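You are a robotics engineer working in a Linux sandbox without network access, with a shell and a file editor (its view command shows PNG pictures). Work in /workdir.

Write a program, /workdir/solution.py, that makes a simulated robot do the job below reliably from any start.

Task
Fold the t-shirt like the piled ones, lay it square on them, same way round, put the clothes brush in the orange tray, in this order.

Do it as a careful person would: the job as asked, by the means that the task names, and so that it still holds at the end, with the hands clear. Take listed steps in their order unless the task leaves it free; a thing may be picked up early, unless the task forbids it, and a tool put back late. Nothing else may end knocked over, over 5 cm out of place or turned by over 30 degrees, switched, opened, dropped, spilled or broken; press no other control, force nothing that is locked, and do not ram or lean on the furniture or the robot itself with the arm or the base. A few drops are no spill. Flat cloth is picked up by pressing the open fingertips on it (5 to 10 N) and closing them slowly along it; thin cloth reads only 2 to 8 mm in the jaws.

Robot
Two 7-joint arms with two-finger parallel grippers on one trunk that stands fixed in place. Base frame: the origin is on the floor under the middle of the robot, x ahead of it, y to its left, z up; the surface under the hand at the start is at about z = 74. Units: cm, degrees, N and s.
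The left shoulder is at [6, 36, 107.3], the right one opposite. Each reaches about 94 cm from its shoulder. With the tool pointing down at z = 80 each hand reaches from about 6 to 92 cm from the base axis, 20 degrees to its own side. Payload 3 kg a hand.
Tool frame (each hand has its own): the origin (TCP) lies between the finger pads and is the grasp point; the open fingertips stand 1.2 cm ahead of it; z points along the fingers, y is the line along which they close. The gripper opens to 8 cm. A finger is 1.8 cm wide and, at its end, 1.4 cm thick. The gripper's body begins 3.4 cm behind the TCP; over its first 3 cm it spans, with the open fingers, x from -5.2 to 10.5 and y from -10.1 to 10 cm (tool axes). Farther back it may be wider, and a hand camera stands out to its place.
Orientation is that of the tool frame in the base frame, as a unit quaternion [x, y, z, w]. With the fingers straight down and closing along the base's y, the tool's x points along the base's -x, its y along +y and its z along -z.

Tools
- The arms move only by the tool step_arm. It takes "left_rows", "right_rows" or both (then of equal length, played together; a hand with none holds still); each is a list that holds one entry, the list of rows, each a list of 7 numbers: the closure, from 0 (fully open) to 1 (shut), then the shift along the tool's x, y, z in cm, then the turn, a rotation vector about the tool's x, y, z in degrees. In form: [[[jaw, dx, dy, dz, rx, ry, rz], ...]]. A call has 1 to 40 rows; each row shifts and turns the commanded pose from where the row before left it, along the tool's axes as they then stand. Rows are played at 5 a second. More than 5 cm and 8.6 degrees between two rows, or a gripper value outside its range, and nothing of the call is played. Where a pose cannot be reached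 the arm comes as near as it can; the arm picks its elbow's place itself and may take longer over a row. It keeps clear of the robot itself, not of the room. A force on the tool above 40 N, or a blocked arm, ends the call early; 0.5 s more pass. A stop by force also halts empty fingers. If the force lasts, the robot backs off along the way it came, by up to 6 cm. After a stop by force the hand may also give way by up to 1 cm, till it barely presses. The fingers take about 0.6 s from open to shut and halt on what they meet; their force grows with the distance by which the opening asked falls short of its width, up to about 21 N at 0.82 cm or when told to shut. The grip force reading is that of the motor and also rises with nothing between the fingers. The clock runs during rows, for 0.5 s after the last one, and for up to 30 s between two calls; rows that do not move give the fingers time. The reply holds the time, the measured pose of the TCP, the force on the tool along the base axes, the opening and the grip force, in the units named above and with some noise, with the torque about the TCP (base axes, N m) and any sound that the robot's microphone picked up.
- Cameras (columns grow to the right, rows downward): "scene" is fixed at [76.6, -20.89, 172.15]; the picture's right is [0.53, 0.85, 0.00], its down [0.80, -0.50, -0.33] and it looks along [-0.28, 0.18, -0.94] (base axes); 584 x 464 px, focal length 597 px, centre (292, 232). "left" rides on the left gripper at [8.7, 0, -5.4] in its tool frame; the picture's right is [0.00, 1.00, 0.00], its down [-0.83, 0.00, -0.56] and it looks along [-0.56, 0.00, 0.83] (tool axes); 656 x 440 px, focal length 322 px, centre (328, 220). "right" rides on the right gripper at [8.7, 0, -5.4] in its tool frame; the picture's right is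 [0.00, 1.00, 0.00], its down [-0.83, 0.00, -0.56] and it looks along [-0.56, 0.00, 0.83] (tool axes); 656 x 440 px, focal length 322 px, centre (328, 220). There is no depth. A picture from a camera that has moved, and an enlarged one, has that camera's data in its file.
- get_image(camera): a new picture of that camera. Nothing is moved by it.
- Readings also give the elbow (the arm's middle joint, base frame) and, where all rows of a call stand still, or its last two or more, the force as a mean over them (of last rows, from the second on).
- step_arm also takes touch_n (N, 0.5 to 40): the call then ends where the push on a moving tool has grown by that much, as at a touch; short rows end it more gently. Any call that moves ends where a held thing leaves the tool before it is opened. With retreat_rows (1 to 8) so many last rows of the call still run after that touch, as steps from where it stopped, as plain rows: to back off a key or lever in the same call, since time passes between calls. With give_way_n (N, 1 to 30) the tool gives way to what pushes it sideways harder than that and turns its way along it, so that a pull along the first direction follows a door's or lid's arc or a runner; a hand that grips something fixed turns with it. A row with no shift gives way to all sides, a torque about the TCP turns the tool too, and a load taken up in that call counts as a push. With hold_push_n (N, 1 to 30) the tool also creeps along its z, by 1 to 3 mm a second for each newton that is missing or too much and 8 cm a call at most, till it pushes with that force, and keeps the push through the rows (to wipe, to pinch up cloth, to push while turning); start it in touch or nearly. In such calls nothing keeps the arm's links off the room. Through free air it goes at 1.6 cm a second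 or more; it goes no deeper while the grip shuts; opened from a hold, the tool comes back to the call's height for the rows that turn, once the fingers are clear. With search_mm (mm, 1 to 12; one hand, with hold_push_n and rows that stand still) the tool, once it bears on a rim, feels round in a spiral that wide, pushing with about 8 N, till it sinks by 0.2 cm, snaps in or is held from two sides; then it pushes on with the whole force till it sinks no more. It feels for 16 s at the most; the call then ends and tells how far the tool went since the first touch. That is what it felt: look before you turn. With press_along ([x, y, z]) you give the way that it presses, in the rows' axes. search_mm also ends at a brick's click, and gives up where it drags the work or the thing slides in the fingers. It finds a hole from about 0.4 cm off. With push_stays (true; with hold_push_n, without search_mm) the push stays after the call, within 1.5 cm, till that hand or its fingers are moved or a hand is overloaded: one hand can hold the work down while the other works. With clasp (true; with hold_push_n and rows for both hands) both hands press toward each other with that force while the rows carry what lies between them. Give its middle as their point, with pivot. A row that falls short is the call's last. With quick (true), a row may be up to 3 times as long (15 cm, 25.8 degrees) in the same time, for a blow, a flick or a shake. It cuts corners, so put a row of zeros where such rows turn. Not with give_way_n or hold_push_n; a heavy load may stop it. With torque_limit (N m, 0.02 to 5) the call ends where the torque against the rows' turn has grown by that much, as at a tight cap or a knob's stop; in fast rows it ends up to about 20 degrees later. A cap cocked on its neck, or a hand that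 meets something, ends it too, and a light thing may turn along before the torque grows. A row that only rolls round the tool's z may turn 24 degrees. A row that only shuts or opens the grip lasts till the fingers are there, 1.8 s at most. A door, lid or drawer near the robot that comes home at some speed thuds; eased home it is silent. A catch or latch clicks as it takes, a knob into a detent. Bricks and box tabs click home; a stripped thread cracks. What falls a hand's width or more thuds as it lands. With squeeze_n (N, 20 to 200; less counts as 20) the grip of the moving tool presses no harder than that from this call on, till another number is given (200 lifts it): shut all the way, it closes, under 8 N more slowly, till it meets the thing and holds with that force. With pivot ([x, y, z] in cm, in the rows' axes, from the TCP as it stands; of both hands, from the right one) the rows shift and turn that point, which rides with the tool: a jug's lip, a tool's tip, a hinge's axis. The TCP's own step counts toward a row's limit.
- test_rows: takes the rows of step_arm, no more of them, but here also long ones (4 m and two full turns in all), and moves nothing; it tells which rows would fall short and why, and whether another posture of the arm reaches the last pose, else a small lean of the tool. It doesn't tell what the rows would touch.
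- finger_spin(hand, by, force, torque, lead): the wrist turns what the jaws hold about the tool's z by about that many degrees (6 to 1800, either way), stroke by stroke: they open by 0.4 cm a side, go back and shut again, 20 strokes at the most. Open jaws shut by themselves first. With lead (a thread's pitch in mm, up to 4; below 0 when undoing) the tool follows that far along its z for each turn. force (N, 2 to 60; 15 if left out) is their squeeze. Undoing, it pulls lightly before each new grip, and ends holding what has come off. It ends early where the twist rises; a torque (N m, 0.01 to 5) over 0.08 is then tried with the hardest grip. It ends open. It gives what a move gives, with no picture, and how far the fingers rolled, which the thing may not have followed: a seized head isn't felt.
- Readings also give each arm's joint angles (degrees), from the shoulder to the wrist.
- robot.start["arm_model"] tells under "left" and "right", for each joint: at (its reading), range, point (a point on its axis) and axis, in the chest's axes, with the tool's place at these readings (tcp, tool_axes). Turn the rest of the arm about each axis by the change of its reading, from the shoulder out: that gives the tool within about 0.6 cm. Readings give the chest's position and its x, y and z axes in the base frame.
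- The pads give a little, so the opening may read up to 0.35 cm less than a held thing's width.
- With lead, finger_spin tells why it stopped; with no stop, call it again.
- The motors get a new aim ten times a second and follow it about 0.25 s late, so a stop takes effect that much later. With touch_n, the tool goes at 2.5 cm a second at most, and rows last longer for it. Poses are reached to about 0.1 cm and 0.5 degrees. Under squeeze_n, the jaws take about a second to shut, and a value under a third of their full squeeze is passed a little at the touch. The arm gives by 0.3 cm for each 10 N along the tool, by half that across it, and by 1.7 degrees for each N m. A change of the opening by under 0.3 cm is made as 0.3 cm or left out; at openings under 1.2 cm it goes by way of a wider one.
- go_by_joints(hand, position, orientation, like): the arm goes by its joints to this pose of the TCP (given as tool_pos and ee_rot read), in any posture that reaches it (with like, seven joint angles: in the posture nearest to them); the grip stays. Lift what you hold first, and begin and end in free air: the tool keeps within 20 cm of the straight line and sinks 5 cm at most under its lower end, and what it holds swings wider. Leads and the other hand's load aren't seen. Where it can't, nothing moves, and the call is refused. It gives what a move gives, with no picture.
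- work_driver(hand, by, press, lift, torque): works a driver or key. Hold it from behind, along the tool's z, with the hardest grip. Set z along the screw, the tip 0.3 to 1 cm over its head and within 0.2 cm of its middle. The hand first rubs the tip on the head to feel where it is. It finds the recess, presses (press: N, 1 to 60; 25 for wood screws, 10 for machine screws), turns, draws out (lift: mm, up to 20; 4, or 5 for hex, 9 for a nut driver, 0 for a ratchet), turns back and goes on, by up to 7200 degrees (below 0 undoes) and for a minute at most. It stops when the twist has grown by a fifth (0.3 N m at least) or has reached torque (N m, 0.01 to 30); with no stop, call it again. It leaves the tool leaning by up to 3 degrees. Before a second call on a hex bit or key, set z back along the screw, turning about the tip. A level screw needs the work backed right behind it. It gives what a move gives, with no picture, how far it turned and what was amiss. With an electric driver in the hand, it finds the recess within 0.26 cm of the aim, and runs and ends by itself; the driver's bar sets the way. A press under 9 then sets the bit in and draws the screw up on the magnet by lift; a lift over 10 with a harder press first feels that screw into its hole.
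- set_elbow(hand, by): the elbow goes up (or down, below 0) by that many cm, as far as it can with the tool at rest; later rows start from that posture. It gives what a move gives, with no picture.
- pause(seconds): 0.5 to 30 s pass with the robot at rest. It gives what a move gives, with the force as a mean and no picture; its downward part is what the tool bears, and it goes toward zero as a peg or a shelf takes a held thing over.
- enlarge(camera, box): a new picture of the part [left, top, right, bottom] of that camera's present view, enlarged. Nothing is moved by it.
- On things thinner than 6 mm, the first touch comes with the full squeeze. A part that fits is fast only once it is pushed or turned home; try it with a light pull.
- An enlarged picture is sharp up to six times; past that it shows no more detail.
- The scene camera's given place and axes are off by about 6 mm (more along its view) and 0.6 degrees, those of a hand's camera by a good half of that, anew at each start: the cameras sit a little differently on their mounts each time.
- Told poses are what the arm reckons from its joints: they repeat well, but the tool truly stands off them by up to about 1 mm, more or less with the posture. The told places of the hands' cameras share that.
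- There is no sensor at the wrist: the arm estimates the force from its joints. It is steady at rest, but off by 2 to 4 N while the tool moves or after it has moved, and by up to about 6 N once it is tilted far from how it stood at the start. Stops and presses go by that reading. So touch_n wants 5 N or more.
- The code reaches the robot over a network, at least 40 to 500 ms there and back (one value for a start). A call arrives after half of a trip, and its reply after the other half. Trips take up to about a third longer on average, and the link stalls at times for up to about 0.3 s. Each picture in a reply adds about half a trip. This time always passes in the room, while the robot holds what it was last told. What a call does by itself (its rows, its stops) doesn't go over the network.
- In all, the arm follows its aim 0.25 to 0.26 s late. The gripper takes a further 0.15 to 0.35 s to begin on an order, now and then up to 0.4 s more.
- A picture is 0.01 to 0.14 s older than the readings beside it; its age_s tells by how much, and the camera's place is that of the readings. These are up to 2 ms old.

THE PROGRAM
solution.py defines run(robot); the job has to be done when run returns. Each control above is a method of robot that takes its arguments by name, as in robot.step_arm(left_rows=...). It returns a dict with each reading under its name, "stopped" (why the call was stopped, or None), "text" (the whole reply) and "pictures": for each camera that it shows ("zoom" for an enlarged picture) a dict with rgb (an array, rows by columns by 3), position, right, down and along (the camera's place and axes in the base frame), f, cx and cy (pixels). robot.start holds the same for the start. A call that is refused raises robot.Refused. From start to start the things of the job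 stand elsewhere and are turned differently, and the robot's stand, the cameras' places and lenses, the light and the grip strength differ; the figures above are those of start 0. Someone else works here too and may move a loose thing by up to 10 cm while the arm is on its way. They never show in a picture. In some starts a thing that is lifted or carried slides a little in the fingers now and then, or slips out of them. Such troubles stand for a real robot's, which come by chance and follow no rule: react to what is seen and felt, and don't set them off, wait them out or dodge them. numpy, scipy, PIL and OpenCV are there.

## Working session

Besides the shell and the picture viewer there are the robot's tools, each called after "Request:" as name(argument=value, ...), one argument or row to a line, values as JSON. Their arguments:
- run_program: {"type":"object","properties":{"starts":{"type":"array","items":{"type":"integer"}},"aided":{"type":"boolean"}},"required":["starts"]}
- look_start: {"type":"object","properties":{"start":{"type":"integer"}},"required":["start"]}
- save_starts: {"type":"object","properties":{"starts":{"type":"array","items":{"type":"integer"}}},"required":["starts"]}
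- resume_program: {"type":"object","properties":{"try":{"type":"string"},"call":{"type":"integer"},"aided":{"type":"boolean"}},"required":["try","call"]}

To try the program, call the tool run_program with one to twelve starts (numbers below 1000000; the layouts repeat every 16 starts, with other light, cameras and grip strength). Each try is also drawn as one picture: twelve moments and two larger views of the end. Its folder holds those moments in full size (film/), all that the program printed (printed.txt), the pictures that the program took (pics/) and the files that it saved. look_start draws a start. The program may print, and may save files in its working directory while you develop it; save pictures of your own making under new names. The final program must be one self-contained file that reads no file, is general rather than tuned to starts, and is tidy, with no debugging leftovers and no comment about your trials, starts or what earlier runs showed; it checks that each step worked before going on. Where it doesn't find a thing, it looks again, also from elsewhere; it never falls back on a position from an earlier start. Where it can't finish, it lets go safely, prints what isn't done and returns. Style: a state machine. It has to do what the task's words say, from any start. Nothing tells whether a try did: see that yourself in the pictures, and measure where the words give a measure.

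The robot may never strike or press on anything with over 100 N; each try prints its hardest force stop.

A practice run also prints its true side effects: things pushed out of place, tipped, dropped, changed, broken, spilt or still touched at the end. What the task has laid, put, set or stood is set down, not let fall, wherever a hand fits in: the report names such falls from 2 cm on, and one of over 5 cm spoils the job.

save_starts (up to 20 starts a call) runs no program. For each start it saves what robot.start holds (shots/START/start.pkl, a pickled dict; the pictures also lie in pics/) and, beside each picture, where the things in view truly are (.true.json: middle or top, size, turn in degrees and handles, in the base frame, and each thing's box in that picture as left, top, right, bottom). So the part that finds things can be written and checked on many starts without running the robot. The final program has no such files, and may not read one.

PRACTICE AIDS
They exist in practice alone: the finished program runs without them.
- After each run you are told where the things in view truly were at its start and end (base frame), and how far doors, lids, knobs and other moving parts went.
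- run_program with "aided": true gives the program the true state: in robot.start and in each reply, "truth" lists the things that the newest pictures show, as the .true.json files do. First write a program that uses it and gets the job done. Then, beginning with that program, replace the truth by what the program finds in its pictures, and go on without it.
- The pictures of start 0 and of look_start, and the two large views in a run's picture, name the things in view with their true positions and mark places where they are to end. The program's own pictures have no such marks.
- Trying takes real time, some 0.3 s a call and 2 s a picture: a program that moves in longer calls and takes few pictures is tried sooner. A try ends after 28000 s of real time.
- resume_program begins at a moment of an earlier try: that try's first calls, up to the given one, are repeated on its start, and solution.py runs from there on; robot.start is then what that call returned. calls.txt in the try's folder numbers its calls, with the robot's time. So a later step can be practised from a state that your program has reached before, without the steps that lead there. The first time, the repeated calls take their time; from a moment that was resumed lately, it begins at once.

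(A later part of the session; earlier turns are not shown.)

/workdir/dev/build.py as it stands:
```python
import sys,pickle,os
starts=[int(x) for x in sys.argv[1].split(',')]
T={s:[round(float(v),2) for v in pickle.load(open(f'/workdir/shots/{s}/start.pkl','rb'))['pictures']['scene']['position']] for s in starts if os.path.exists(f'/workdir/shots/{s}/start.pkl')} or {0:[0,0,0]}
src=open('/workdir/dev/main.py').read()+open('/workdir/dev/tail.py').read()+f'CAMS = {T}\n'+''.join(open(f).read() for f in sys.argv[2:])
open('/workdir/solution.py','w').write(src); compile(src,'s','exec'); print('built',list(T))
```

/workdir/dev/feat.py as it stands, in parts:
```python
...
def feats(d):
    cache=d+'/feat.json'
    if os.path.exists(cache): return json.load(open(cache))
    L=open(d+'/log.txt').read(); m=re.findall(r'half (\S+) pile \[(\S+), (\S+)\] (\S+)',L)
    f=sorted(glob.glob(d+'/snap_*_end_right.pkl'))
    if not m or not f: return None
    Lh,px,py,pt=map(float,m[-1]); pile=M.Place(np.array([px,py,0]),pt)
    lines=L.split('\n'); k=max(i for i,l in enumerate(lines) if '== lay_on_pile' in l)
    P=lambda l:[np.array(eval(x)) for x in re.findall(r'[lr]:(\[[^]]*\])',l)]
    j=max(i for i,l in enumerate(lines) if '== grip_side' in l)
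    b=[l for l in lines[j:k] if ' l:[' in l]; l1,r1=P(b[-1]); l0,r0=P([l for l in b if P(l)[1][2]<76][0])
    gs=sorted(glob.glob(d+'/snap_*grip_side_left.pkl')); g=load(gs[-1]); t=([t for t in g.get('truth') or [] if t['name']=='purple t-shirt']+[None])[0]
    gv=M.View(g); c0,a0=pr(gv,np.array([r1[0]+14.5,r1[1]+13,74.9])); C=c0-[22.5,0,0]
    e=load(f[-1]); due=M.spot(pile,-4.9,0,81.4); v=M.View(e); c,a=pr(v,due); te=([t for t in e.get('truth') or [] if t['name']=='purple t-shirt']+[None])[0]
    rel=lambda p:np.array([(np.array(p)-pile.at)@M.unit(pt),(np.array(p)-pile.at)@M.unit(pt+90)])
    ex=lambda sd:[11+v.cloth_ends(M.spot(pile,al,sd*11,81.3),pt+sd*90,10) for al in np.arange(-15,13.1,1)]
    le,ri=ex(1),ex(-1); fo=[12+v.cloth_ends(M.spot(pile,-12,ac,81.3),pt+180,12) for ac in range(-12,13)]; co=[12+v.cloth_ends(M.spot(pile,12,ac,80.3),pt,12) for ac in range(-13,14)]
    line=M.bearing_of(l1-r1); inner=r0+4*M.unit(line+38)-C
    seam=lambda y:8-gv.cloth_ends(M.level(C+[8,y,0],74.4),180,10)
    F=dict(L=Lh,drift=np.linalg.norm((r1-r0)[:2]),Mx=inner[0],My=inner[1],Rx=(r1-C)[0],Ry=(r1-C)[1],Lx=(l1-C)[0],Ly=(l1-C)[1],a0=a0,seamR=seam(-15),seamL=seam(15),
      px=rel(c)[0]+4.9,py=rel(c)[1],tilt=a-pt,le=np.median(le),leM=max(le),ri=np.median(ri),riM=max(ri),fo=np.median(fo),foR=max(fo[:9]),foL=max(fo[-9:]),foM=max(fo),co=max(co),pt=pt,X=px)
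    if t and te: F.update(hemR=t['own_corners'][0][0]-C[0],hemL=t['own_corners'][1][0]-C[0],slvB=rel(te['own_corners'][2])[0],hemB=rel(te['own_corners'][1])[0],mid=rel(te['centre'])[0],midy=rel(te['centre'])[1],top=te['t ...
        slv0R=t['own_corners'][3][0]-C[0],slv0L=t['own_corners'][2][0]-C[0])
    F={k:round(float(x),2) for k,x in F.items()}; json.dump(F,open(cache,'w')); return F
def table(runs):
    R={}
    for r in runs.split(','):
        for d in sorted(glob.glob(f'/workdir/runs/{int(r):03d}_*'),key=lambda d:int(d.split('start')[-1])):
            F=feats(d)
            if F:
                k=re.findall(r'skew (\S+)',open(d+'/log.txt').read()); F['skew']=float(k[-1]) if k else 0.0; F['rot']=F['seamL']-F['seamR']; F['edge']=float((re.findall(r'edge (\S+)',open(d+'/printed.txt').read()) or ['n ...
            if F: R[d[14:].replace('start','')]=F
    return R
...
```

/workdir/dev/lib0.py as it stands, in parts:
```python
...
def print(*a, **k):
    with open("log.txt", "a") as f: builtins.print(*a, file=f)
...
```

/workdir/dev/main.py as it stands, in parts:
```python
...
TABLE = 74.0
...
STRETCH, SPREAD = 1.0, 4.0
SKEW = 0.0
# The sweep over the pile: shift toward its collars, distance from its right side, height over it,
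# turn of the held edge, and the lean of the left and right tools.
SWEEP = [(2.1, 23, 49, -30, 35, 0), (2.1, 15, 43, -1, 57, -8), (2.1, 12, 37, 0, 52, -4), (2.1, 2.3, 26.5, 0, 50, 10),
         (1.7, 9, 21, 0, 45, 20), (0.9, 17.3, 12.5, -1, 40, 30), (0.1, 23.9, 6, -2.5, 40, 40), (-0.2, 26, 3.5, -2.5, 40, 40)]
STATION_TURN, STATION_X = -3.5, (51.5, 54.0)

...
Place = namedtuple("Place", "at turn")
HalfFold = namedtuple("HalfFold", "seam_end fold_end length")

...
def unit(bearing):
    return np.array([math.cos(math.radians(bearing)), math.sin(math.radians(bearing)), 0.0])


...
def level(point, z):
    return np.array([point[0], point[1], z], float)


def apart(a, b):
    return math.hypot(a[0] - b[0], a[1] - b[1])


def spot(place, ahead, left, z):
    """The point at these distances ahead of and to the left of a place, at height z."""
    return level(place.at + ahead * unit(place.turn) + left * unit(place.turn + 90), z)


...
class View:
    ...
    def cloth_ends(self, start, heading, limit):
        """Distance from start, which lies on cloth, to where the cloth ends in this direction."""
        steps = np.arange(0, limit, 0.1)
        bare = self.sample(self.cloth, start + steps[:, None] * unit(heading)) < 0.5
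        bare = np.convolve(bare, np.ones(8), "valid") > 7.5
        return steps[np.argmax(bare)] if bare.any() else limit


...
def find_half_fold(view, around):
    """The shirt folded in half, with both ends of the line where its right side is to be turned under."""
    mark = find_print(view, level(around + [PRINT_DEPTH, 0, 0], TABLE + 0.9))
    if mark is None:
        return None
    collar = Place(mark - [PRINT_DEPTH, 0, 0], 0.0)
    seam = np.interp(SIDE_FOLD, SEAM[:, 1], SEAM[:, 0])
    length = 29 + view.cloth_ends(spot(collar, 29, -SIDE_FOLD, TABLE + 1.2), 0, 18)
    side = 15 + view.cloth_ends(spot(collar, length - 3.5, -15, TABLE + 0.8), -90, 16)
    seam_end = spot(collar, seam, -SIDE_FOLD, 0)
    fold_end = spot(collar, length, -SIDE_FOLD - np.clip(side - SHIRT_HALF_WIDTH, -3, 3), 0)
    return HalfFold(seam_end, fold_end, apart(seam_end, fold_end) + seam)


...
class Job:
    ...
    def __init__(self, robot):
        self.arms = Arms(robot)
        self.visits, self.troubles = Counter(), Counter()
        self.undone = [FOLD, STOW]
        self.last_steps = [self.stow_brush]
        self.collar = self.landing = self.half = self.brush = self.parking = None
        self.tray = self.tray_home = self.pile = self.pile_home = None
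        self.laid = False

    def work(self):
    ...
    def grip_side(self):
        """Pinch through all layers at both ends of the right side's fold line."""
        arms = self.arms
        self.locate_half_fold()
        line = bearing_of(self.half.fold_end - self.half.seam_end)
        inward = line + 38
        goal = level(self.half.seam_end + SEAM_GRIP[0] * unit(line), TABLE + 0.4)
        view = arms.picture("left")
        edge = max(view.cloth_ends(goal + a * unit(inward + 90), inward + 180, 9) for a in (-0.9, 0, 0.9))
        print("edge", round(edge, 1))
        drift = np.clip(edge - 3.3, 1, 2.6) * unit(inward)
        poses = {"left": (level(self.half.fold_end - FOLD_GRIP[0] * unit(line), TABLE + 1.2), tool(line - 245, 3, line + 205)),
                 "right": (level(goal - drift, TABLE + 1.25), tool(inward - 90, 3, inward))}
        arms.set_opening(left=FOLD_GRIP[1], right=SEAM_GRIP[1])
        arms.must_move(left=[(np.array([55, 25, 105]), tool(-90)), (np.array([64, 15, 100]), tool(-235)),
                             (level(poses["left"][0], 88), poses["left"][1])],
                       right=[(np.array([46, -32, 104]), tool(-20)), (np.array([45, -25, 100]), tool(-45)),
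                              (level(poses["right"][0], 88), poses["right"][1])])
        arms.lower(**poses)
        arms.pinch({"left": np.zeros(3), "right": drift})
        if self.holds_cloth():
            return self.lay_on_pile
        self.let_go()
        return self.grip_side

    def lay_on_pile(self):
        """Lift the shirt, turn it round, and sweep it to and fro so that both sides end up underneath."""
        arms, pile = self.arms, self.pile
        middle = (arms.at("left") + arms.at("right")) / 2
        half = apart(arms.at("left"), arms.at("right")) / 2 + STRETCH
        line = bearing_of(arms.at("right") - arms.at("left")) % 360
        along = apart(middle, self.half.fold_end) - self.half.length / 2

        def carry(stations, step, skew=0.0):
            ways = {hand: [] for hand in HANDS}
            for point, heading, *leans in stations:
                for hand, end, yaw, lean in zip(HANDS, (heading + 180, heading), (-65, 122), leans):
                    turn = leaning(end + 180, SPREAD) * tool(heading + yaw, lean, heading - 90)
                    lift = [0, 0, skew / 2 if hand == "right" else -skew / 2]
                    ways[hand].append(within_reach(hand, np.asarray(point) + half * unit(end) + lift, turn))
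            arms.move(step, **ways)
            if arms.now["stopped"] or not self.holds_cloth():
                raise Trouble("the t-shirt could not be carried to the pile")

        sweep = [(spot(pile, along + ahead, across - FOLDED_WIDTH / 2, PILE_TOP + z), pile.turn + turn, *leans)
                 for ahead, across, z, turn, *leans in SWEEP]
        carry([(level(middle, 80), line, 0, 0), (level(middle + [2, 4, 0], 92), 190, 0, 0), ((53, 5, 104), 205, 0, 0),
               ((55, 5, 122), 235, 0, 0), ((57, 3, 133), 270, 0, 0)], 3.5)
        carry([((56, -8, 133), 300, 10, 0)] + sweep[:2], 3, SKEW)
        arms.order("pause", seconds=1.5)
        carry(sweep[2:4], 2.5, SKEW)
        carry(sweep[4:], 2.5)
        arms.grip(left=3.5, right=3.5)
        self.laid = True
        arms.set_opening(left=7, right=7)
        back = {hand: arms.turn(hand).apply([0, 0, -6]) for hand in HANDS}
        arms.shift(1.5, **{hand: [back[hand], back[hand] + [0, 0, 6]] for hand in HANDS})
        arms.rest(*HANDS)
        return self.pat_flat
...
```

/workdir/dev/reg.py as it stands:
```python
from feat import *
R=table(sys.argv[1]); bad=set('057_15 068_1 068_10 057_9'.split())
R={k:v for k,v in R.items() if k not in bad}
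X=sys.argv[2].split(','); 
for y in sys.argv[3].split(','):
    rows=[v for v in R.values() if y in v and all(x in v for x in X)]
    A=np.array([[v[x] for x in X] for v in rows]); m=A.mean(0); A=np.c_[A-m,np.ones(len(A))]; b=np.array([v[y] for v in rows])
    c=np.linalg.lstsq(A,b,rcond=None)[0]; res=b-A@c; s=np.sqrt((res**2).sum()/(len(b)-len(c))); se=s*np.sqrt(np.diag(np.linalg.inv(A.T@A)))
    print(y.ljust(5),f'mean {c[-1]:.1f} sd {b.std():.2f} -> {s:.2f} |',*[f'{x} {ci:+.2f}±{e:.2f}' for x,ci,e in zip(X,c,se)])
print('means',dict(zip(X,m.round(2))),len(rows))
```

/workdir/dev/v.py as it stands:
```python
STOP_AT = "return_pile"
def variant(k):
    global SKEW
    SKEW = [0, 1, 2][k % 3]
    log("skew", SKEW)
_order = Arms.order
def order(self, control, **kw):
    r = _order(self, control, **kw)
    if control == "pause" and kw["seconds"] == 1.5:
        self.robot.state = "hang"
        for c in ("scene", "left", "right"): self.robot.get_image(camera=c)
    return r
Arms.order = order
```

View /workdir/tmp/a.png

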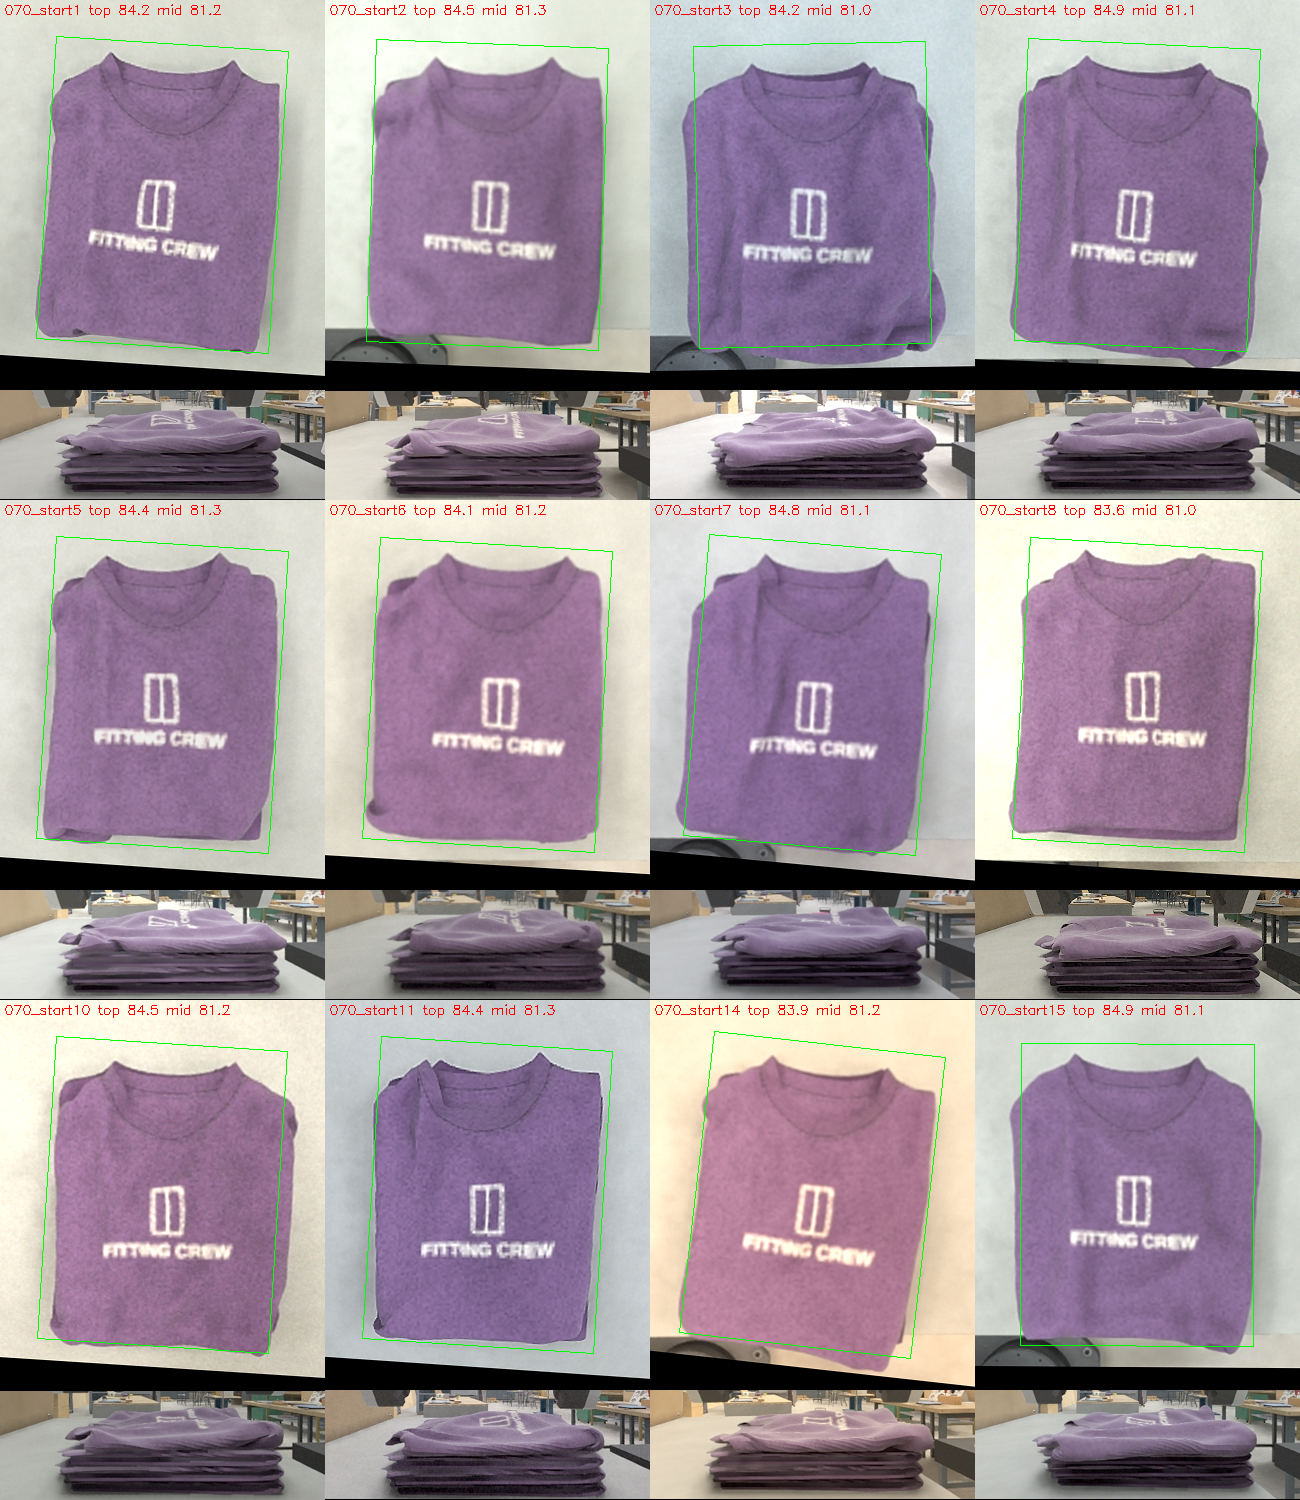

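```bash
cd /workdir/dev; rm ../runs/0*/feat.json; python3 - <<'E'
s=open('feat.py').read()
s=s.replace("    if t and te:","""    fx=lambda y:29+gv.cloth_ends(M.level(C+[29,y,0],75.2),0,14)
    sd=lambda x,sg:15+gv.cloth_ends(M.level(C+[x,15*sg,0],74.8),90*sg,16)
    F.update(fA=fx(-13),fM=fx(0),fB=fx(13),fBB=fx(20),cre=fx(13)+fx(18)-fx(-13)-fx(-8),sA=sd(Lh-3.5,-1),sB=sd(Lh-3.5,1),line=line)
    if t and te:""")
open('feat.py','w').write(s)
E
python3 feat.py 066,068,069,070 skew,edge,rot,fA,fM,fB,fBB,cre,sA,sB,line,foR,foL,tilt,slvB,ri | tail -44; python3 reg.py 057,066,068,069,070 skew,Mx,rot,cre,line,sB px,tilt,foR,foL,co,slvB,hemB,mid,ri
```

```text
           skew  edge   rot    fA    fM    fB   fBB   cre    sA    sB  line   foR   foL  tilt  slvB    ri
066_2       0.0   5.0   0.4  35.8  36.7  36.5  36.3   0.8  25.1  23.9  -1.3  19.2  18.9  -1.0   2.8  13.3
066_7       0.0   4.3  -0.8  35.7  35.8  35.2  35.0  -1.1  24.3  24.5  -0.9  19.1  18.3   0.7   2.5  13.3
066_9       0.0   4.3  -0.7  36.6  36.8  36.0  35.3  -1.9  24.6  24.7  -1.8  18.8  18.3  -0.8   3.4  13.2
066_11      0.0   4.5  -0.9  36.7  37.0  37.0  36.8   0.3  24.8  24.7  -1.3  18.9  19.2   0.9   2.7  13.3
066_13      0.0   4.3  -1.4  37.0  37.3  36.9  36.6  -0.5  24.1  25.3  -0.2  18.3  19.0   0.4   3.9  13.3
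068_0       0.0   4.8   0.1  36.7  36.7  36.4  36.2  -0.7  24.6  24.7  -0.7  20.1  19.5  -1.3  -0.9  14.4
068_1       0.0   2.9  -1.9  37.0  36.9  36.5  36.3  -1.0  24.9  24.8  -2.4  21.1  21.1   6.0   1.8  14.9
068_3       0.0   5.2   0.0  37.2  37.3  36.8  36.6  -1.0  24.5  25.0   0.2  21.4  19.0  -4.1  -2.7  14.1
068_4       0.0   5.6   1.0  36.6  36.9  36.8  36.5   0.0  25.2  24.0  -0.6  18.6  17.7  -2.2   2.3  14.7
068_5       0.0   4.6  -0.1  36.1  36.2  35.5  35.1  -1.8  25.4  24.0  -2.5  20.4  19.5  -1.0   0.5  13.6
068_6       0.0   4.6  -0.5  36.9  37.0  36.6  36.3  -0.8  24.4  24.8  -0.9  17.5  18.1  -0.5   2.6  15.2
068_7       0.0   4.5   0.3  36.7  36.7  36.8  36.1  -0.4  24.0  24.5  -0.2  18.3  18.0  -1.3  -0.2  15.0
068_8       0.0   4.3  -0.7  36.8  36.5  35.1  34.3  -3.7  24.2  23.2  -0.7  19.7  18.8   0.6   2.2  15.6
068_10      0.0   5.1   0.4  36.0  36.6  36.6  36.4   0.7  24.9  24.1  -0.9  21.1  21.1   1.7  -1.4  15.9
068_12      0.0   5.4   0.6  37.4  37.5  37.2  36.9  -0.6  25.3  24.7  -1.2  19.7  19.7   0.2   1.2  15.3
068_14      0.0   5.3   0.9  36.8  37.1  37.4  36.3   0.6  25.1  23.9  -1.1  21.5  19.8  -1.4  -1.2  13.1
068_15      0.0   5.2   1.1  36.8  37.1  37.1  37.0   0.3  25.2  23.7  -1.5  20.7  19.1  -0.8  -0.3  15.0
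069_0       0.0   5.1  -1.4  35.8  35.8  35.2  34.7  -1.6  24.4  24.5  -0.2  17.8  17.7   0.4   4.0  13.5
069_1       0.0   6.5   1.1  36.0  36.2  35.5  34.2  -2.0  24.8  23.2  -0.9  18.6  17.7  -1.9  -1.5  15.0
069_2       0.0   5.5   0.2  35.8  36.0  35.9  35.8  -0.0  24.2  24.6   0.0  19.6  17.5  -3.3  -1.0  14.2
069_3       0.0   5.8   0.9  36.2  36.5  36.5  36.4   0.6  25.0  24.3  -1.1  21.3  19.7  -3.0  -2.4  13.8
069_5       0.0   5.2  -0.9  35.4  35.8  35.1  34.7  -1.6  24.6  23.5  -0.7  19.8  18.8  -5.6  -2.4  14.9
069_8       0.0   4.4  -1.2  36.5  36.6  36.1  35.8  -1.0  24.4  24.6   0.0  17.5  17.6   1.3   2.9  14.7
069_9       0.0   4.7  -0.8  36.3  36.0  35.4  34.9  -2.4  24.3  24.8  -0.5  19.0  18.2  -2.9   1.4  14.1
069_10      0.0   5.7   0.3  36.4  36.3  36.1  35.8  -1.0  25.0  24.7  -1.6  21.1  19.0  -4.5  -3.9  15.6
069_11      0.0   4.6  -1.5  36.1  36.1  35.7  35.3  -1.1  25.1  24.7  -1.8  17.6  19.0   5.0   3.9  15.3
069_12      0.0   5.8  -0.8  36.3  37.0  36.3  35.8  -0.7  24.9  25.5  -1.1  19.4  18.7  -3.0   0.1  15.5
069_13      0.0   5.0  -1.3  36.2  36.1  35.6  35.4  -1.4  24.6  25.4  -0.9  17.9  18.3   1.7   2.4  14.2
069_14      0.0   6.1   1.4  36.5  36.5  36.2  35.9  -0.8  24.8  24.4  -0.9  20.5  19.9  -5.8  -1.5  15.1
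070_1       1.0   4.9  -0.7  36.5  36.4  35.8  35.4  -1.4  24.6  24.6  -1.1  18.7  18.3  -4.2   0.5  13.8
070_2       2.0   5.8   0.0  35.7  35.9  35.5  35.3  -0.7  24.7  24.1  -0.9  18.2  18.2  -3.5   1.2  14.1
070_3       0.0   5.7   0.2  36.2  36.5  36.4  36.3   0.2  25.0  24.3  -1.6  20.9  20.2  -3.2  -1.6  14.7
070_4       1.0   5.7   0.3  36.3  36.3  36.2  36.0  -0.4  24.6  24.6  -0.4  20.9  19.1  -2.3  -1.7  15.0
070_5       2.0   4.6  -1.3  36.5  36.1  35.4  35.0  -2.4  24.6  24.5  -0.9  17.4  18.8   0.3   4.1  13.8
070_6       0.0   5.4  -0.6  36.7  36.2  35.4  35.2  -2.4  24.9  24.0  -1.1  17.7  18.1  -1.6   0.2  14.2
070_7       1.0   5.5   0.0  35.5  36.1  35.7  35.1  -0.3  24.2  23.9   0.5  19.0  18.9   0.5   1.1  13.6
070_8       2.0   4.6  -2.4  36.0  35.4  34.7  33.9  -3.0  24.9  23.9  -1.1  17.6  17.6   0.9   4.3  13.7
070_10      1.0   5.1  -1.0  36.5  36.2  35.6  35.3  -2.3  24.5  25.0  -0.4  18.8  19.1   2.1   0.8  15.8
070_11      2.0   5.5  -0.6  36.0  36.2  36.1  35.9   0.1  24.7  24.9  -0.7  18.0  18.4   3.1   3.7  13.3
070_14      2.0   5.9   1.1  36.5  36.5  36.8  36.1  -0.0  25.2  24.7  -1.8  20.7  19.3  -2.0   1.4  13.8
070_15      0.0   5.4   0.6  35.7  36.5  36.4  36.2   0.8  25.2  24.2  -1.8  19.4  18.0  -2.8   0.0  14.3
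mean        0.3   5.1  -0.3  36.4  36.5  36.1  35.7  -0.9  24.7  24.4  -0.9  19.3  18.8  -0.9   0.9  14.4
sd          0.7   0.7   0.9   0.5   0.5   0.7   0.8   1.1   0.4   0.5   0.6   1.3   0.9   2.5   2.2   0.8
px    mean 0.6 sd 0.82 -> 0.73 | skew +0.03±0.18 Mx +1.16±0.46 rot +0.04±0.23 cre -0.09±0.13 line -0.12±0.18 sB -0.02±0.23
tilt  mean -0.9 sd 2.41 -> 2.21 | skew +0.43±0.54 Mx +2.36±1.39 rot -0.75±0.68 cre +0.61±0.40 line -0.30±0.53 sB +0.23±0.69
foR   mean 19.3 sd 1.21 -> 0.95 | skew -0.29±0.23 Mx -0.71±0.60 rot +0.62±0.29 cre +0.07±0.17 line -0.15±0.23 sB +0.03±0.30
foL   mean 18.8 sd 0.68 -> 0.64 | skew -0.06±0.16 Mx -0.10±0.40 rot +0.23±0.20 cre +0.09±0.12 line -0.21±0.16 sB +0.13±0.20
co    mean 17.5 sd 0.63 -> 0.56 | skew +0.04±0.14 Mx +0.76±0.35 rot -0.11±0.17 cre -0.01±0.10 line +0.01±0.14 sB -0.00±0.17
slvB  mean 0.9 sd 2.05 -> 1.54 | skew +0.89±0.38 Mx +2.75±0.97 rot -0.78±0.48 cre +0.44±0.28 line -0.21±0.37 sB -0.12±0.48
hemB  mean 7.1 sd 2.97 -> 2.41 | skew +1.27±0.59 Mx +2.65±1.51 rot -0.85±0.74 cre -0.19±0.44 line +0.53±0.58 sB -1.38±0.75
mid   mean -3.1 sd 0.94 -> 0.76 | skew +0.28±0.18 Mx +1.01±0.47 rot -0.30±0.23 cre +0.01±0.14 line +0.23±0.18 sB -0.24±0.24
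ri    mean 14.2 sd 0.80 -> 0.74 | skew -0.28±0.18 Mx -0.72±0.47 rot +0.20±0.23 cre -0.48±0.14 line -0.07±0.18 sB +0.34±0.23
means {'skew': np.float64(0.29), 'Mx': np.float64(9.55), 'rot': np.float64(-0.21), 'cre': np.float64(-0.77), 'line': np.float64(-0.93), 'sB': np.float64(24.46)} 49
```

```bash
cd /workdir/dev; python3 - <<'E'
s=open('feat.py').read()
s=s.replace("; F['edge']=","; F['shear']=float(np.clip(F['rot'],-1.5,1.5)+(9.6-F['Mx'])/0.79); F['edge']=")
open('feat.py','w').write(s)
E
python3 reg.py 057,066,068,069,070 skew,shear px,py,tilt,foR,foL,fo,co,slvB,hemB,mid,ri,le,riM,leM,top
python3 - <<'E'
s=open('/workdir/dev/main.py').read()
def rep(a,b,n=1):
    global s
    assert s.count(a)==n,(s.count(a),a)
    s=s.replace(a,b)
rep('"seam_end fold_end length")','"seam_end fold_end length askew")')
rep('''    return HalfFold(seam_end, fold_end, apart(seam_end, fold_end) + seam)
''','''    right, left = (view.cloth_ends(spot(collar, 8, across, TABLE + 0.4), 180, 10) for across in (-15, 15))
    return HalfFold(seam_end, fold_end, apart(seam_end, fold_end) + seam, np.clip(right - left, -1.5, 1.5))
''')
rep('''        drift = np.clip(edge - 3.3, 1, 2.6) * unit(inward)
''','''        self.slack = np.clip(edge - 5.2, -0.9, 0.7)
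        drift = (1.9 + self.slack) * unit(inward)
''')
rep("        self.laid = False\n","        self.slack, self.laid = 0.0, False\n")
rep("SKEW = 0.0","SKEW = 2.0")
rep('''        along = apart(middle, self.half.fold_end) - self.half.length / 2
''','''        # The hanging shirt shears toward its folded end, the more so after a shallow pinch or with its top askew.
        shear = self.slack + self.half.askew
        along = apart(middle, self.half.fold_end) - self.half.length / 2 + 0.4 * shear
        skew = SKEW + 0.5 * shear
        print("shear", round(shear, 1))
''')
rep("def carry(stations, step, skew=0.0):","def carry(stations, step, tilt=0.0):")
rep('lift = [0, 0, skew / 2 if hand == "right" else -skew / 2]','lift = [0, 0, tilt / 2 if hand == "right" else -tilt / 2]')
rep("sweep[:2], 3, SKEW)","sweep[:2], 3, skew)")
rep("2.5, SKEW)","2.5, skew)")
a=s.index("SWEEP = ["); b=s.index("STATION_TURN")
s=s[:a]+'''SWEEP = [(2.4, 23, 49, -30, 35, 0), (2.4, 15, 43, -1, 57, -8), (2.4, 12, 37, 0, 52, -4), (2.4, 2.1, 26.5, 0, 50, 10),
         (2.0, 9, 21, 0, 45, 20), (1.2, 17.3, 12.5, -1, 40, 30), (0.5, 23.9, 6, -2.5, 40, 40), (0.2, 26, 3.5, -2.5, 40, 40)]
'''+s[b:]
open('/workdir/dev/main.py','w').write(s)
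E
cd /workdir; echo 'STOP_AT = None' > dev/v.py; python3 dev/build.py 0,1,2,3,4,5,6,7,8,9,10,11,12,13,14,15 dev/v.py; grep -c SHORT runs/070_*/log.txt | tr '\n' ' '; awk '/== grip_shoulders/{c=1} /== fetch_pile/{c=0} c==1' runs/070_start7/log.txt | grep "==" | tr '\n' ' '; grep -B1 "40 N" runs/070_start1/log.txt | cut -c1-200
```

```text
px    mean 0.6 sd 0.82 -> 0.74 | skew -0.04±0.17 shear -0.33±0.09
py    mean -0.3 sd 0.77 -> 0.79 | skew +0.03±0.18 shear +0.06±0.09
tilt  mean -0.9 sd 2.41 -> 2.21 | skew +0.23±0.49 shear -0.92±0.26
foR   mean 19.3 sd 1.21 -> 0.91 | skew -0.36±0.20 shear +0.65±0.11
foL   mean 18.8 sd 0.68 -> 0.65 | skew -0.12±0.14 shear +0.20±0.08
fo    mean 18.5 sd 0.78 -> 0.67 | skew -0.17±0.15 shear +0.34±0.08
co    mean 17.5 sd 0.63 -> 0.54 | skew +0.00±0.12 shear -0.29±0.07
slvB  mean 0.9 sd 2.05 -> 1.55 | skew +0.71±0.35 shear -1.08±0.18
hemB  mean 7.1 sd 2.97 -> 2.53 | skew +1.32±0.57 shear -1.17±0.30
mid   mean -3.1 sd 0.94 -> 0.76 | skew +0.27±0.17 shear -0.44±0.09
ri    mean 14.2 sd 0.80 -> 0.81 | skew -0.16±0.18 shear +0.06±0.10
le    mean 14.2 sd 0.63 -> 0.62 | skew -0.05±0.14 shear +0.16±0.07
riM   mean 14.7 sd 0.95 -> 0.95 | skew -0.37±0.21 shear +0.07±0.11
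leM   mean 14.8 sd 0.59 -> 0.58 | skew -0.03±0.13 shear +0.12±0.07
top   mean 84.3 sd 0.40 -> 0.41 | skew -0.01±0.09 shear +0.04±0.05
means {'skew': np.float64(0.29), 'shear': np.float64(-0.13)} 49
built [0, 1, 2, 3, 4, 5, 6, 7, 8, 9, 10, 11, 12, 13, 14, 15]
runs/070_start1/log.txt:0 runs/070_start10/log.txt:0 runs/070_start11/log.txt:0 runs/070_start14/log.txt:0 runs/070_start15/log.txt:0 runs/070_start2/log.txt:0 runs/070_start3/log.txt:0 runs/070_start4/log.txt:0 runs/070_start5/log.txt:0 runs/070_start6/log.txt:0 runs/070_start7/log.txt:2 runs/070_start8/log.txt:1 (75) == grip_shoulders after call 46 (169) == fold_in_half after call 54 (381) == meet_hem after call 57 (452) == check_half_fold after call 64 (197) 50 step 74.8 l:[31.2,-1.0,75.5] F=0.2 w=0.57 j=[35,26,15,143,-30,13,58] r:[35.2,-44.8,75.6] F=6.4 w=0.51 j=[-8,15,-10,162,-31,13,-18]
(197)    STOP stopped in row 8 (right hand): the force on the tool passed its limit at 40 N (the readings are from after the
```

Request:
run_program(
  starts=[0,3,4,5,6,7,9,10,12,13,14,15],
  aided=true,
)

```text
start 0: the program ran to its end; ended at 308 s after 164 calls; force stops 0; side effects: none; picture: runs/071_start0/film.png
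truly, at the start (base frame, cm): purple t-shirt middle [63.6, -33.6, 75.1], its own corners (two of the hem, then the upper outer ends) [[61.9, -19.8, 77.4], [93.6, -29.3, 74.2], [54.4, -3.1, 74.1], [64.2, -67.0, 74.1]], the middle of its top edge [42.0, -39.3, 74.2], 53% lying open; clothes brush middle [58.6, 3.2, 75.8], turned 172.0 degrees; crew tray top [77.0, 10.0, 74.4], turned -90.0 degrees; orange tray middle [77.0, 10.0, 75.7], turned -90.0 degrees
truly, at the end (base frame, cm): purple t-shirt middle [55.9, -84.6, 81.1], its own corners (two of the hem, then the upper outer ends) [[69.7, -73.5, 80.0], [68.6, -84.1, 80.0], [59.7, -85.0, 80.0], [62.6, -83.9, 81.5]], the middle of its top edge [73.2, -82.3, 80.0], 28% lying open; clothes brush middle [78.1, 10.5, 76.2], turned 89.0 degrees; crew tray top [77.7, 10.1, 74.4], turned -90.0 degrees
hems [5.6 5. ]
edge 5.6
shear 0.1
check 1.1 [ 1.3 -0.1]
The job is done.

start 3: the program ran to its end; ended at 337 s after 173 calls; force stops 0; side effects: none; picture: runs/071_start3/film.png
truly, at the start (base frame, cm): purple t-shirt middle [63.1, -28.2, 75.1], its own corners (two of the hem, then the upper outer ends) [[61.2, -14.4, 77.4], [93.0, -23.7, 74.2], [53.7, 2.2, 74.1], [64.0, -61.6, 74.1]], the middle of its top edge [41.5, -34.2, 74.2], 53% lying open; clothes brush middle [47.3, 12.5, 75.8], turned -86.0 degrees; crew tray top [77.0, 15.0, 74.4], turned -90.0 degrees; orange tray middle [77.0, 15.0, 75.7], turned -90.0 degrees
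truly, at the end (base frame, cm): purple t-shirt middle [54.9, -79.5, 81.2], its own corners (two of the hem, then the upper outer ends) [[68.4, -76.0, 80.1], [65.3, -79.7, 80.0], [60.0, -80.3, 80.0], [61.8, -84.1, 81.7]], the middle of its top edge [73.7, -81.9, 80.0], 28% lying open; clothes brush middle [77.0, 15.0, 76.2], turned -90.0 degrees; crew tray top [77.0, 15.0, 74.4], turned -90.0 degrees
hems [7.8 7. ]
edge 5.5
shear 0.5
check 1.0 [0.6 0.1]
The job is done.

start 4: the program ran to its end; ended at 344 s after 164 calls; force stops 0; side effects: none; picture: runs/071_start4/film.png
truly, at the start (base frame, cm): purple t-shirt middle [55.3, -23.1, 75.1], its own corners (two of the hem, then the upper outer ends) [[53.7, -9.2, 77.4], [85.3, -19.0, 74.2], [46.4, 7.5, 74.1], [55.7, -56.5, 74.1]], the middle of its top edge [33.6, -28.7, 74.2], 53% lying open; clothes brush middle [48.0, 19.1, 75.8], turned 22.0 degrees; crew tray top [72.0, 20.0, 74.4], turned -90.0 degrees; orange tray middle [72.0, 20.0, 75.7], turned -90.0 degrees
truly, at the end (base frame, cm): purple t-shirt middle [52.3, -76.5, 81.0], its own corners (two of the hem, then the upper outer ends) [[66.0, -67.1, 80.0], [66.1, -78.1, 80.0], [57.7, -75.6, 80.0], [58.3, -75.7, 80.7]], the middle of its top edge [70.2, -76.2, 80.0], 30% lying open; clothes brush middle [72.5, 19.8, 76.2], turned 90.0 degrees; crew tray top [72.3, 20.0, 74.4], turned -90.0 degrees; orange tray middle [72.3, 20.0, 75.7], turned -90.0 degrees
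hems [7.5 6.3]
edge 5.8
shear 1.7
check 2.6 [ 2.1 -0.8]
Not done: fold the t-shirt neatly and lay it square on the pile

start 5: the program ran to its end; ended at 334 s after 164 calls; force stops 0; side effects: none; picture: runs/071_start5/film.png
truly, at the start (base frame, cm): purple t-shirt middle [51.8, -19.4, 75.1], its own corners (two of the hem, then the upper outer ends) [[50.1, -5.6, 77.4], [81.7, -15.1, 74.2], [42.6, 11.1, 74.1], [52.4, -52.8, 74.1]], the middle of its top edge [30.2, -25.2, 74.2], 53% lying open; clothes brush middle [55.6, 33.0, 75.8], turned 79.0 degrees; crew tray top [67.0, 25.0, 74.4], turned -90.0 degrees; orange tray middle [67.0, 25.0, 75.7], turned -90.0 degrees
truly, at the end (base frame, cm): purple t-shirt middle [44.3, -71.2, 81.2], its own corners (two of the hem, then the upper outer ends) [[55.2, -66.6, 80.8], [57.0, -71.9, 80.0], [50.0, -69.2, 80.0], [52.6, -72.2, 82.1]], the middle of its top edge [62.7, -70.2, 80.0], 27% lying open; clothes brush middle [67.2, 25.2, 76.2], turned 90.0 degrees; crew tray top [67.1, 25.1, 74.4], turned -90.0 degrees; orange tray middle [67.1, 25.1, 75.7], turned -90.0 degrees; folded purple t-shirt middle [46.2, -69.8, 78.9], turned -88.0 degrees; folded purple t-shirt middle [46.3, -69.3, 76.9], turned -87.0 degrees; folded purple t-shirt middle [45.8, -69.8, 75.0], turned -89.0 degrees
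hems [3.8 4.2]
edge 5.4
shear 0.6
check -0.0 [ 1.2 -1.7]
The job is done.

start 6: the program ran to its end; ended at 311 s after 164 calls; force stops 0; side effects: none; picture: runs/071_start6/film.png
truly, at the start (base frame, cm): purple t-shirt middle [56.8, -29.4, 75.1], its own corners (two of the hem, then the upper outer ends) [[55.0, -15.6, 77.4], [86.7, -25.1, 74.2], [47.6, 1.1, 74.1], [57.4, -62.8, 74.1]], the middle of its top edge [35.2, -35.2, 74.2], 53% lying open; clothes brush middle [46.6, 9.2, 75.8], turned -176.0 degrees; crew tray top [72.0, 15.0, 74.4], turned -90.0 degrees; orange tray middle [72.0, 15.0, 75.7], turned -90.0 degrees
truly, at the end (base frame, cm): purple t-shirt middle [53.6, -77.6, 81.0], its own corners (two of the hem, then the upper outer ends) [[68.1, -71.6, 80.0], [65.5, -80.6, 80.0], [56.6, -77.1, 80.0], [61.5, -77.3, 80.0]], the middle of its top edge [71.4, -80.3, 80.0], 30% lying open; clothes brush middle [72.4, 14.8, 76.2], turned -90.0 degrees; crew tray top [72.3, 14.9, 74.4], turned -90.0 degrees
hems [7.6 7.6]
edge 5.5
shear 0.7
check 1.3 [ 1.2 -0.9]
The job is done.

start 7: the program ran to its end; ended at 352 s after 182 calls; force stops 0; side effects: none; picture: runs/071_start7/film.png
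truly, at the start (base frame, cm): purple t-shirt middle [61.8, -24.4, 75.1], its own corners (two of the hem, then the upper outer ends) [[60.1, -10.6, 77.4], [91.7, -20.1, 74.2], [52.6, 6.1, 74.1], [62.4, -57.8, 74.1]], the middle of its top edge [40.2, -30.2, 74.2], 53% lying open; clothes brush middle [60.7, 17.6, 75.8], turned -176.0 degrees; crew tray top [77.0, 20.0, 74.4], turned -90.0 degrees; orange tray middle [77.0, 20.0, 75.7], turned -90.0 degrees
truly, at the end (base frame, cm): purple t-shirt middle [61.8, -75.3, 81.2], its own corners (two of the hem, then the upper outer ends) [[76.0, -70.9, 80.0], [71.8, -75.0, 80.0], [65.9, -76.6, 80.0], [69.5, -77.1, 81.2]], the middle of its top edge [79.8, -76.2, 80.0], 28% lying open; clothes brush middle [77.8, 20.5, 76.2], turned -89.0 degrees; crew tray top [77.3, 20.0, 74.4], turned -90.0 degrees
hems [6.8 5.3]
edge 6.0
shear 1.1
check 1.2 [0.8 0.1]
The job is done.

start 9: the program ran to its end; ended at 360 s after 164 calls; force stops 0; side effects: none; picture: runs/071_start9/film.png
truly, at the start (base frame, cm): purple t-shirt middle [56.8, -19.4, 75.1], its own corners (two of the hem, then the upper outer ends) [[55.0, -5.6, 77.4], [86.7, -15.1, 74.2], [47.6, 11.1, 74.1], [57.4, -52.8, 74.1]], the middle of its top edge [35.2, -25.2, 74.2], 53% lying open; clothes brush middle [55.2, 24.8, 75.8], turned 75.0 degrees; crew tray top [72.0, 25.0, 74.4], turned -90.0 degrees; orange tray middle [72.0, 25.0, 75.7], turned -90.0 degrees
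truly, at the end (base frame, cm): purple t-shirt middle [56.7, -74.3, 81.0], its own corners (two of the hem, then the upper outer ends) [[69.1, -68.1, 80.0], [66.1, -72.6, 80.5], [59.6, -71.9, 80.0], [64.4, -73.6, 80.8]], the middle of its top edge [75.2, -71.4, 80.0], 29% lying open; clothes brush middle [72.9, 25.3, 76.2], turned 90.0 degrees; crew tray top [72.4, 25.0, 74.4], turned -90.0 degrees; orange tray middle [72.4, 25.0, 75.7], turned -90.0 degrees; folded purple t-shirt middle [59.5, -72.1, 78.9], turned -82.0 degrees; folded purple t-shirt middle [59.5, -71.5, 76.9], turned -81.0 degrees
hems [7.  5.6]
edge 4.8
shear -0.3
check 1.8 [ 0.6 -0.5]
The job is done.

start 10: the program ran to its end; ended at 351 s after 181 calls; force stops 0; side effects: none; picture: runs/071_start10/film.png
truly, at the start (base frame, cm): purple t-shirt middle [51.8, -14.4, 75.1], its own corners (two of the hem, then the upper outer ends) [[50.1, -0.6, 77.4], [81.7, -10.1, 74.2], [42.6, 16.1, 74.1], [52.4, -47.8, 74.1]], the middle of its top edge [30.2, -20.2, 74.2], 53% lying open; clothes brush middle [53.4, 28.4, 75.8], turned 71.0 degrees; crew tray top [67.0, 30.0, 74.4], turned -90.0 degrees; orange tray middle [67.0, 30.0, 75.7], turned -90.0 degrees
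truly, at the end (base frame, cm): purple t-shirt middle [50.9, -67.1, 81.1], its own corners (two of the hem, then the upper outer ends) [[65.4, -61.1, 80.0], [63.1, -66.5, 80.0], [54.6, -69.3, 80.0], [57.5, -69.2, 81.7]], the middle of its top edge [68.8, -67.7, 80.0], 28% lying open; clothes brush middle [67.5, 30.5, 76.2], turned 90.0 degrees; crew tray top [67.4, 30.1, 74.4], turned -90.0 degrees; orange tray middle [67.4, 30.1, 75.7], turned -90.0 degrees; folded purple t-shirt middle [53.0, -66.4, 78.9], turned -92.0 degrees; folded purple t-shirt middle [53.1, -65.8, 76.9], turned -91.0 degrees; folded purple t-shirt middle [52.5, -66.3, 75.0], turned -94.0 degrees
hems [5.9 5.4]
edge 5.1
shear -1.1
check 1.6 [ 0.6 -1.7]
The job is done.

start 12: the program ran to its end; ended at 433 s after 233 calls; force stops 0; side effects: none; picture: runs/071_start12/film.png
truly, at the start (base frame, cm): purple t-shirt middle [51.8, -34.4, 75.1], its own corners (two of the hem, then the upper outer ends) [[50.1, -20.6, 77.4], [81.7, -30.1, 74.2], [42.6, -3.9, 74.1], [52.4, -67.8, 74.1]], the middle of its top edge [30.2, -40.2, 74.2], 53% lying open; clothes brush middle [38.6, 11.5, 75.8], turned -23.0 degrees; crew tray top [67.0, 10.0, 74.4], turned -90.0 degrees; orange tray middle [67.0, 10.0, 75.7], turned -90.0 degrees
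truly, at the end (base frame, cm): purple t-shirt middle [45.6, -88.2, 81.3], its own corners (two of the hem, then the upper outer ends) [[57.6, -83.3, 80.0], [56.7, -87.3, 80.0], [49.9, -87.4, 80.0], [53.2, -86.9, 81.7]], the middle of its top edge [64.3, -87.8, 80.0], 28% lying open; clothes brush middle [67.1, 9.1, 76.2], turned -90.0 degrees; crew tray top [67.2, 9.3, 74.4], turned -91.0 degrees
hems [7.1 6.1]
edge 5.4
shear 0.2
check 0.2 [ 0.9 -1.9]
The job is done.

start 13: the program ran to its end; ended at 376 s after 184 calls; force stops 0; side effects: none; picture: runs/071_start13/film.png
truly, at the start (base frame, cm): purple t-shirt middle [46.8, -14.4, 75.1], its own corners (two of the hem, then the upper outer ends) [[45.1, -0.6, 77.4], [76.7, -10.1, 74.2], [37.6, 16.1, 74.1], [47.4, -47.8, 74.1]], the middle of its top edge [25.2, -20.2, 74.2], 53% lying open; clothes brush middle [28.9, 25.3, 75.8], turned -168.0 degrees; crew tray top [62.0, 30.0, 74.4], turned -90.0 degrees; orange tray middle [62.0, 30.0, 75.7], turned -90.0 degrees
truly, at the end (base frame, cm): purple t-shirt middle [41.3, -68.3, 81.0], its own corners (two of the hem, then the upper outer ends) [[54.9, -65.1, 80.0], [56.1, -75.3, 80.0], [46.6, -70.5, 80.0], [46.9, -68.4, 80.9]], the middle of its top edge [58.7, -71.3, 80.0], 29% lying open; clothes brush middle [62.1, 30.2, 76.2], turned -90.0 degrees; crew tray top [62.1, 30.1, 74.4], turned -90.0 degrees; orange tray middle [62.1, 30.1, 75.7], turned -90.0 degrees; folded purple t-shirt middle [42.0, -68.4, 78.9], turned -100.0 degrees; folded purple t-shirt middle [42.2, -67.9, 76.9], turned -99.0 degrees; folded purple t-shirt middle [41.8, -68.1, 75.0], turned -101.0 degrees
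hems [5.2 5.9]
edge 5.3
shear -0.4
check 1.6 [ 1.4 -1.3]
The job is done.

start 14: the program ran to its end; ended at 358 s after 202 calls; force stops 0; side effects: none; picture: runs/071_start14/film.png
truly, at the start (base frame, cm): purple t-shirt middle [61.8, -24.4, 75.1], its own corners (two of the hem, then the upper outer ends) [[60.0, -10.6, 77.4], [91.7, -20.1, 74.2], [52.6, 6.1, 74.1], [62.4, -57.8, 74.1]], the middle of its top edge [40.2, -30.2, 74.2], 53% lying open; clothes brush middle [47.9, 17.1, 75.8], turned -75.0 degrees; crew tray top [77.0, 20.0, 74.4], turned -90.0 degrees; orange tray middle [77.0, 20.0, 75.7], turned -90.0 degrees
truly, at the end (base frame, cm): purple t-shirt middle [55.2, -73.3, 81.2], its own corners (two of the hem, then the upper outer ends) [[68.9, -72.3, 80.0], [63.5, -71.3, 80.0], [59.2, -74.7, 80.0], [62.6, -77.0, 80.7]], the middle of its top edge [74.2, -75.6, 80.0], 29% lying open; clothes brush middle [76.3, 20.6, 76.2], turned -89.0 degrees; crew tray top [76.5, 20.4, 74.4], turned -90.0 degrees
hems [6.2 5.9]
edge 5.5
shear 0.7
check 1.9 [0.7 0.8]
The job is done.

start 15: the program ran to its end; ended at 351 s after 164 calls; force stops 0; side effects: none; picture: runs/071_start15/film.png
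truly, at the start (base frame, cm): purple t-shirt middle [62.5, -27.8, 75.1], its own corners (two of the hem, then the upper outer ends) [[60.8, -14.0, 77.4], [92.5, -23.6, 74.2], [53.4, 2.7, 74.3], [63.0, -61.2, 74.1]], the middle of its top edge [40.9, -33.5, 74.2], 53% lying open; clothes brush middle [56.6, 5.9, 75.8], turned -3.0 degrees; crew tray top [77.0, 15.0, 74.4], turned -90.0 degrees; orange tray middle [77.0, 15.0, 75.7], turned -90.0 degrees
truly, at the end (base frame, cm): purple t-shirt middle [55.5, -77.5, 81.3], its own corners (two of the hem, then the upper outer ends) [[66.4, -74.6, 80.3], [65.8, -77.5, 80.0], [60.8, -77.6, 80.0], [63.1, -80.1, 80.7]], the middle of its top edge [74.3, -75.1, 80.0], 28% lying open; clothes brush middle [77.2, 15.3, 76.2], turned -90.0 degrees; crew tray top [77.2, 15.0, 74.4], turned -90.0 degrees
hems [6.2 6.1]
edge 5.6
shear 1.1
check 0.2 [ 1.5 -0.1]
The job is done.
```

```bash
cd /workdir/dev; python3 feat.py 071 L,shear,hemR,hemL,px,py,tilt,fo,foR,foL,co,neck,slvB,hemB,mid,ri,riM,le,leM,top; grep -h -B1 "40 N" /workdir/runs/071_*/log.txt | sed 's/ j=\[[^]]*\]//g' | grep " l:" | cut -c1-170; python3 endview.py 071 4 end
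```

```text
              L shear  hemR  hemL    px    py  tilt    fo   foR   foL    co  neck  slvB  hemB   mid    ri   riM    le   leM   top
071_0      35.9  -0.0   4.5   6.1   1.3  -0.1  -4.2  17.7  18.8  17.7  17.7  16.0   2.3  11.2  -1.4  13.6  13.8  14.8  15.5  83.6
071_3      36.3   0.5   5.2   5.9   0.5   0.0  -0.9  18.8  19.8  18.8  17.5  16.1   2.4   7.4  -2.8  13.3  13.6  14.4  15.0  84.8
071_4      35.8   1.7   6.0   5.7   2.1  -0.7  -0.3  17.5  17.6  17.6  18.5  17.3   4.9  13.1  -0.6  14.3  14.8  16.1  16.9  83.9
071_5      36.2   0.5   6.0   5.3   1.3  -1.7   1.4  17.5  18.1  17.8  18.0  16.2   3.6  10.5  -2.1  14.0  14.2  13.3  14.4  84.5
071_6      36.0   0.9   6.0   6.5   1.3  -0.8  -5.5  17.6  18.3  17.6  18.0  15.9   1.0  10.1  -2.0  14.8  15.0  15.0  15.6  84.6
071_7      35.6   1.2   5.2   6.5   0.8   0.2   1.8  17.9  18.9  17.9  17.3  15.7   1.8   7.6  -2.3  13.9  15.5  14.5  15.4  84.3
071_9      36.0  -0.3   5.5   6.7   0.5  -0.5  -1.1  18.5  19.8  18.2  17.3  15.3  -0.1   6.3  -3.3  15.7  16.1  14.0  14.3  84.3
071_10     36.4  -1.0   5.1   5.2   0.7  -1.6   4.2  18.3  18.5  18.4  18.1  15.9   1.8  10.3  -2.0  14.0  16.0  13.7  14.7  84.1
071_12     36.7   0.2   5.2   5.9   1.0  -1.8  -0.5  17.8  18.9  18.1  17.9  16.5   2.2   8.9  -2.2  13.9  14.1  13.6  14.4  84.4
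071_13     36.0  -0.3   7.2   5.0   1.4  -1.2   2.3  17.5  17.6  17.5  18.3  16.3   4.3  14.5  -1.3  14.1  14.3  15.2  15.9  83.6
071_14     36.1   0.7   6.3   7.1   0.6   0.9  -1.7  19.2  20.6  18.7  17.5  16.1   1.2   5.0  -2.9  13.1  14.4  15.1  15.6  84.6
071_15     36.2   1.1   5.2   6.2   1.5  -0.1   1.7  17.3  17.5  17.4  18.3  16.2   2.8   7.8  -2.5  13.8  14.2  14.2  14.8  84.8
mean       36.1   0.4   5.6   6.0   1.1  -0.6  -0.2  18.0  18.7  18.0  17.9  16.1   2.3   9.4  -2.1  14.0  14.7  14.5  15.2  84.3
sd          0.3   0.7   0.7   0.6   0.5   0.8   2.6   0.6   0.9   0.4   0.4   0.5   1.3   2.7   0.7   0.7   0.8   0.8   0.7   0.4
```

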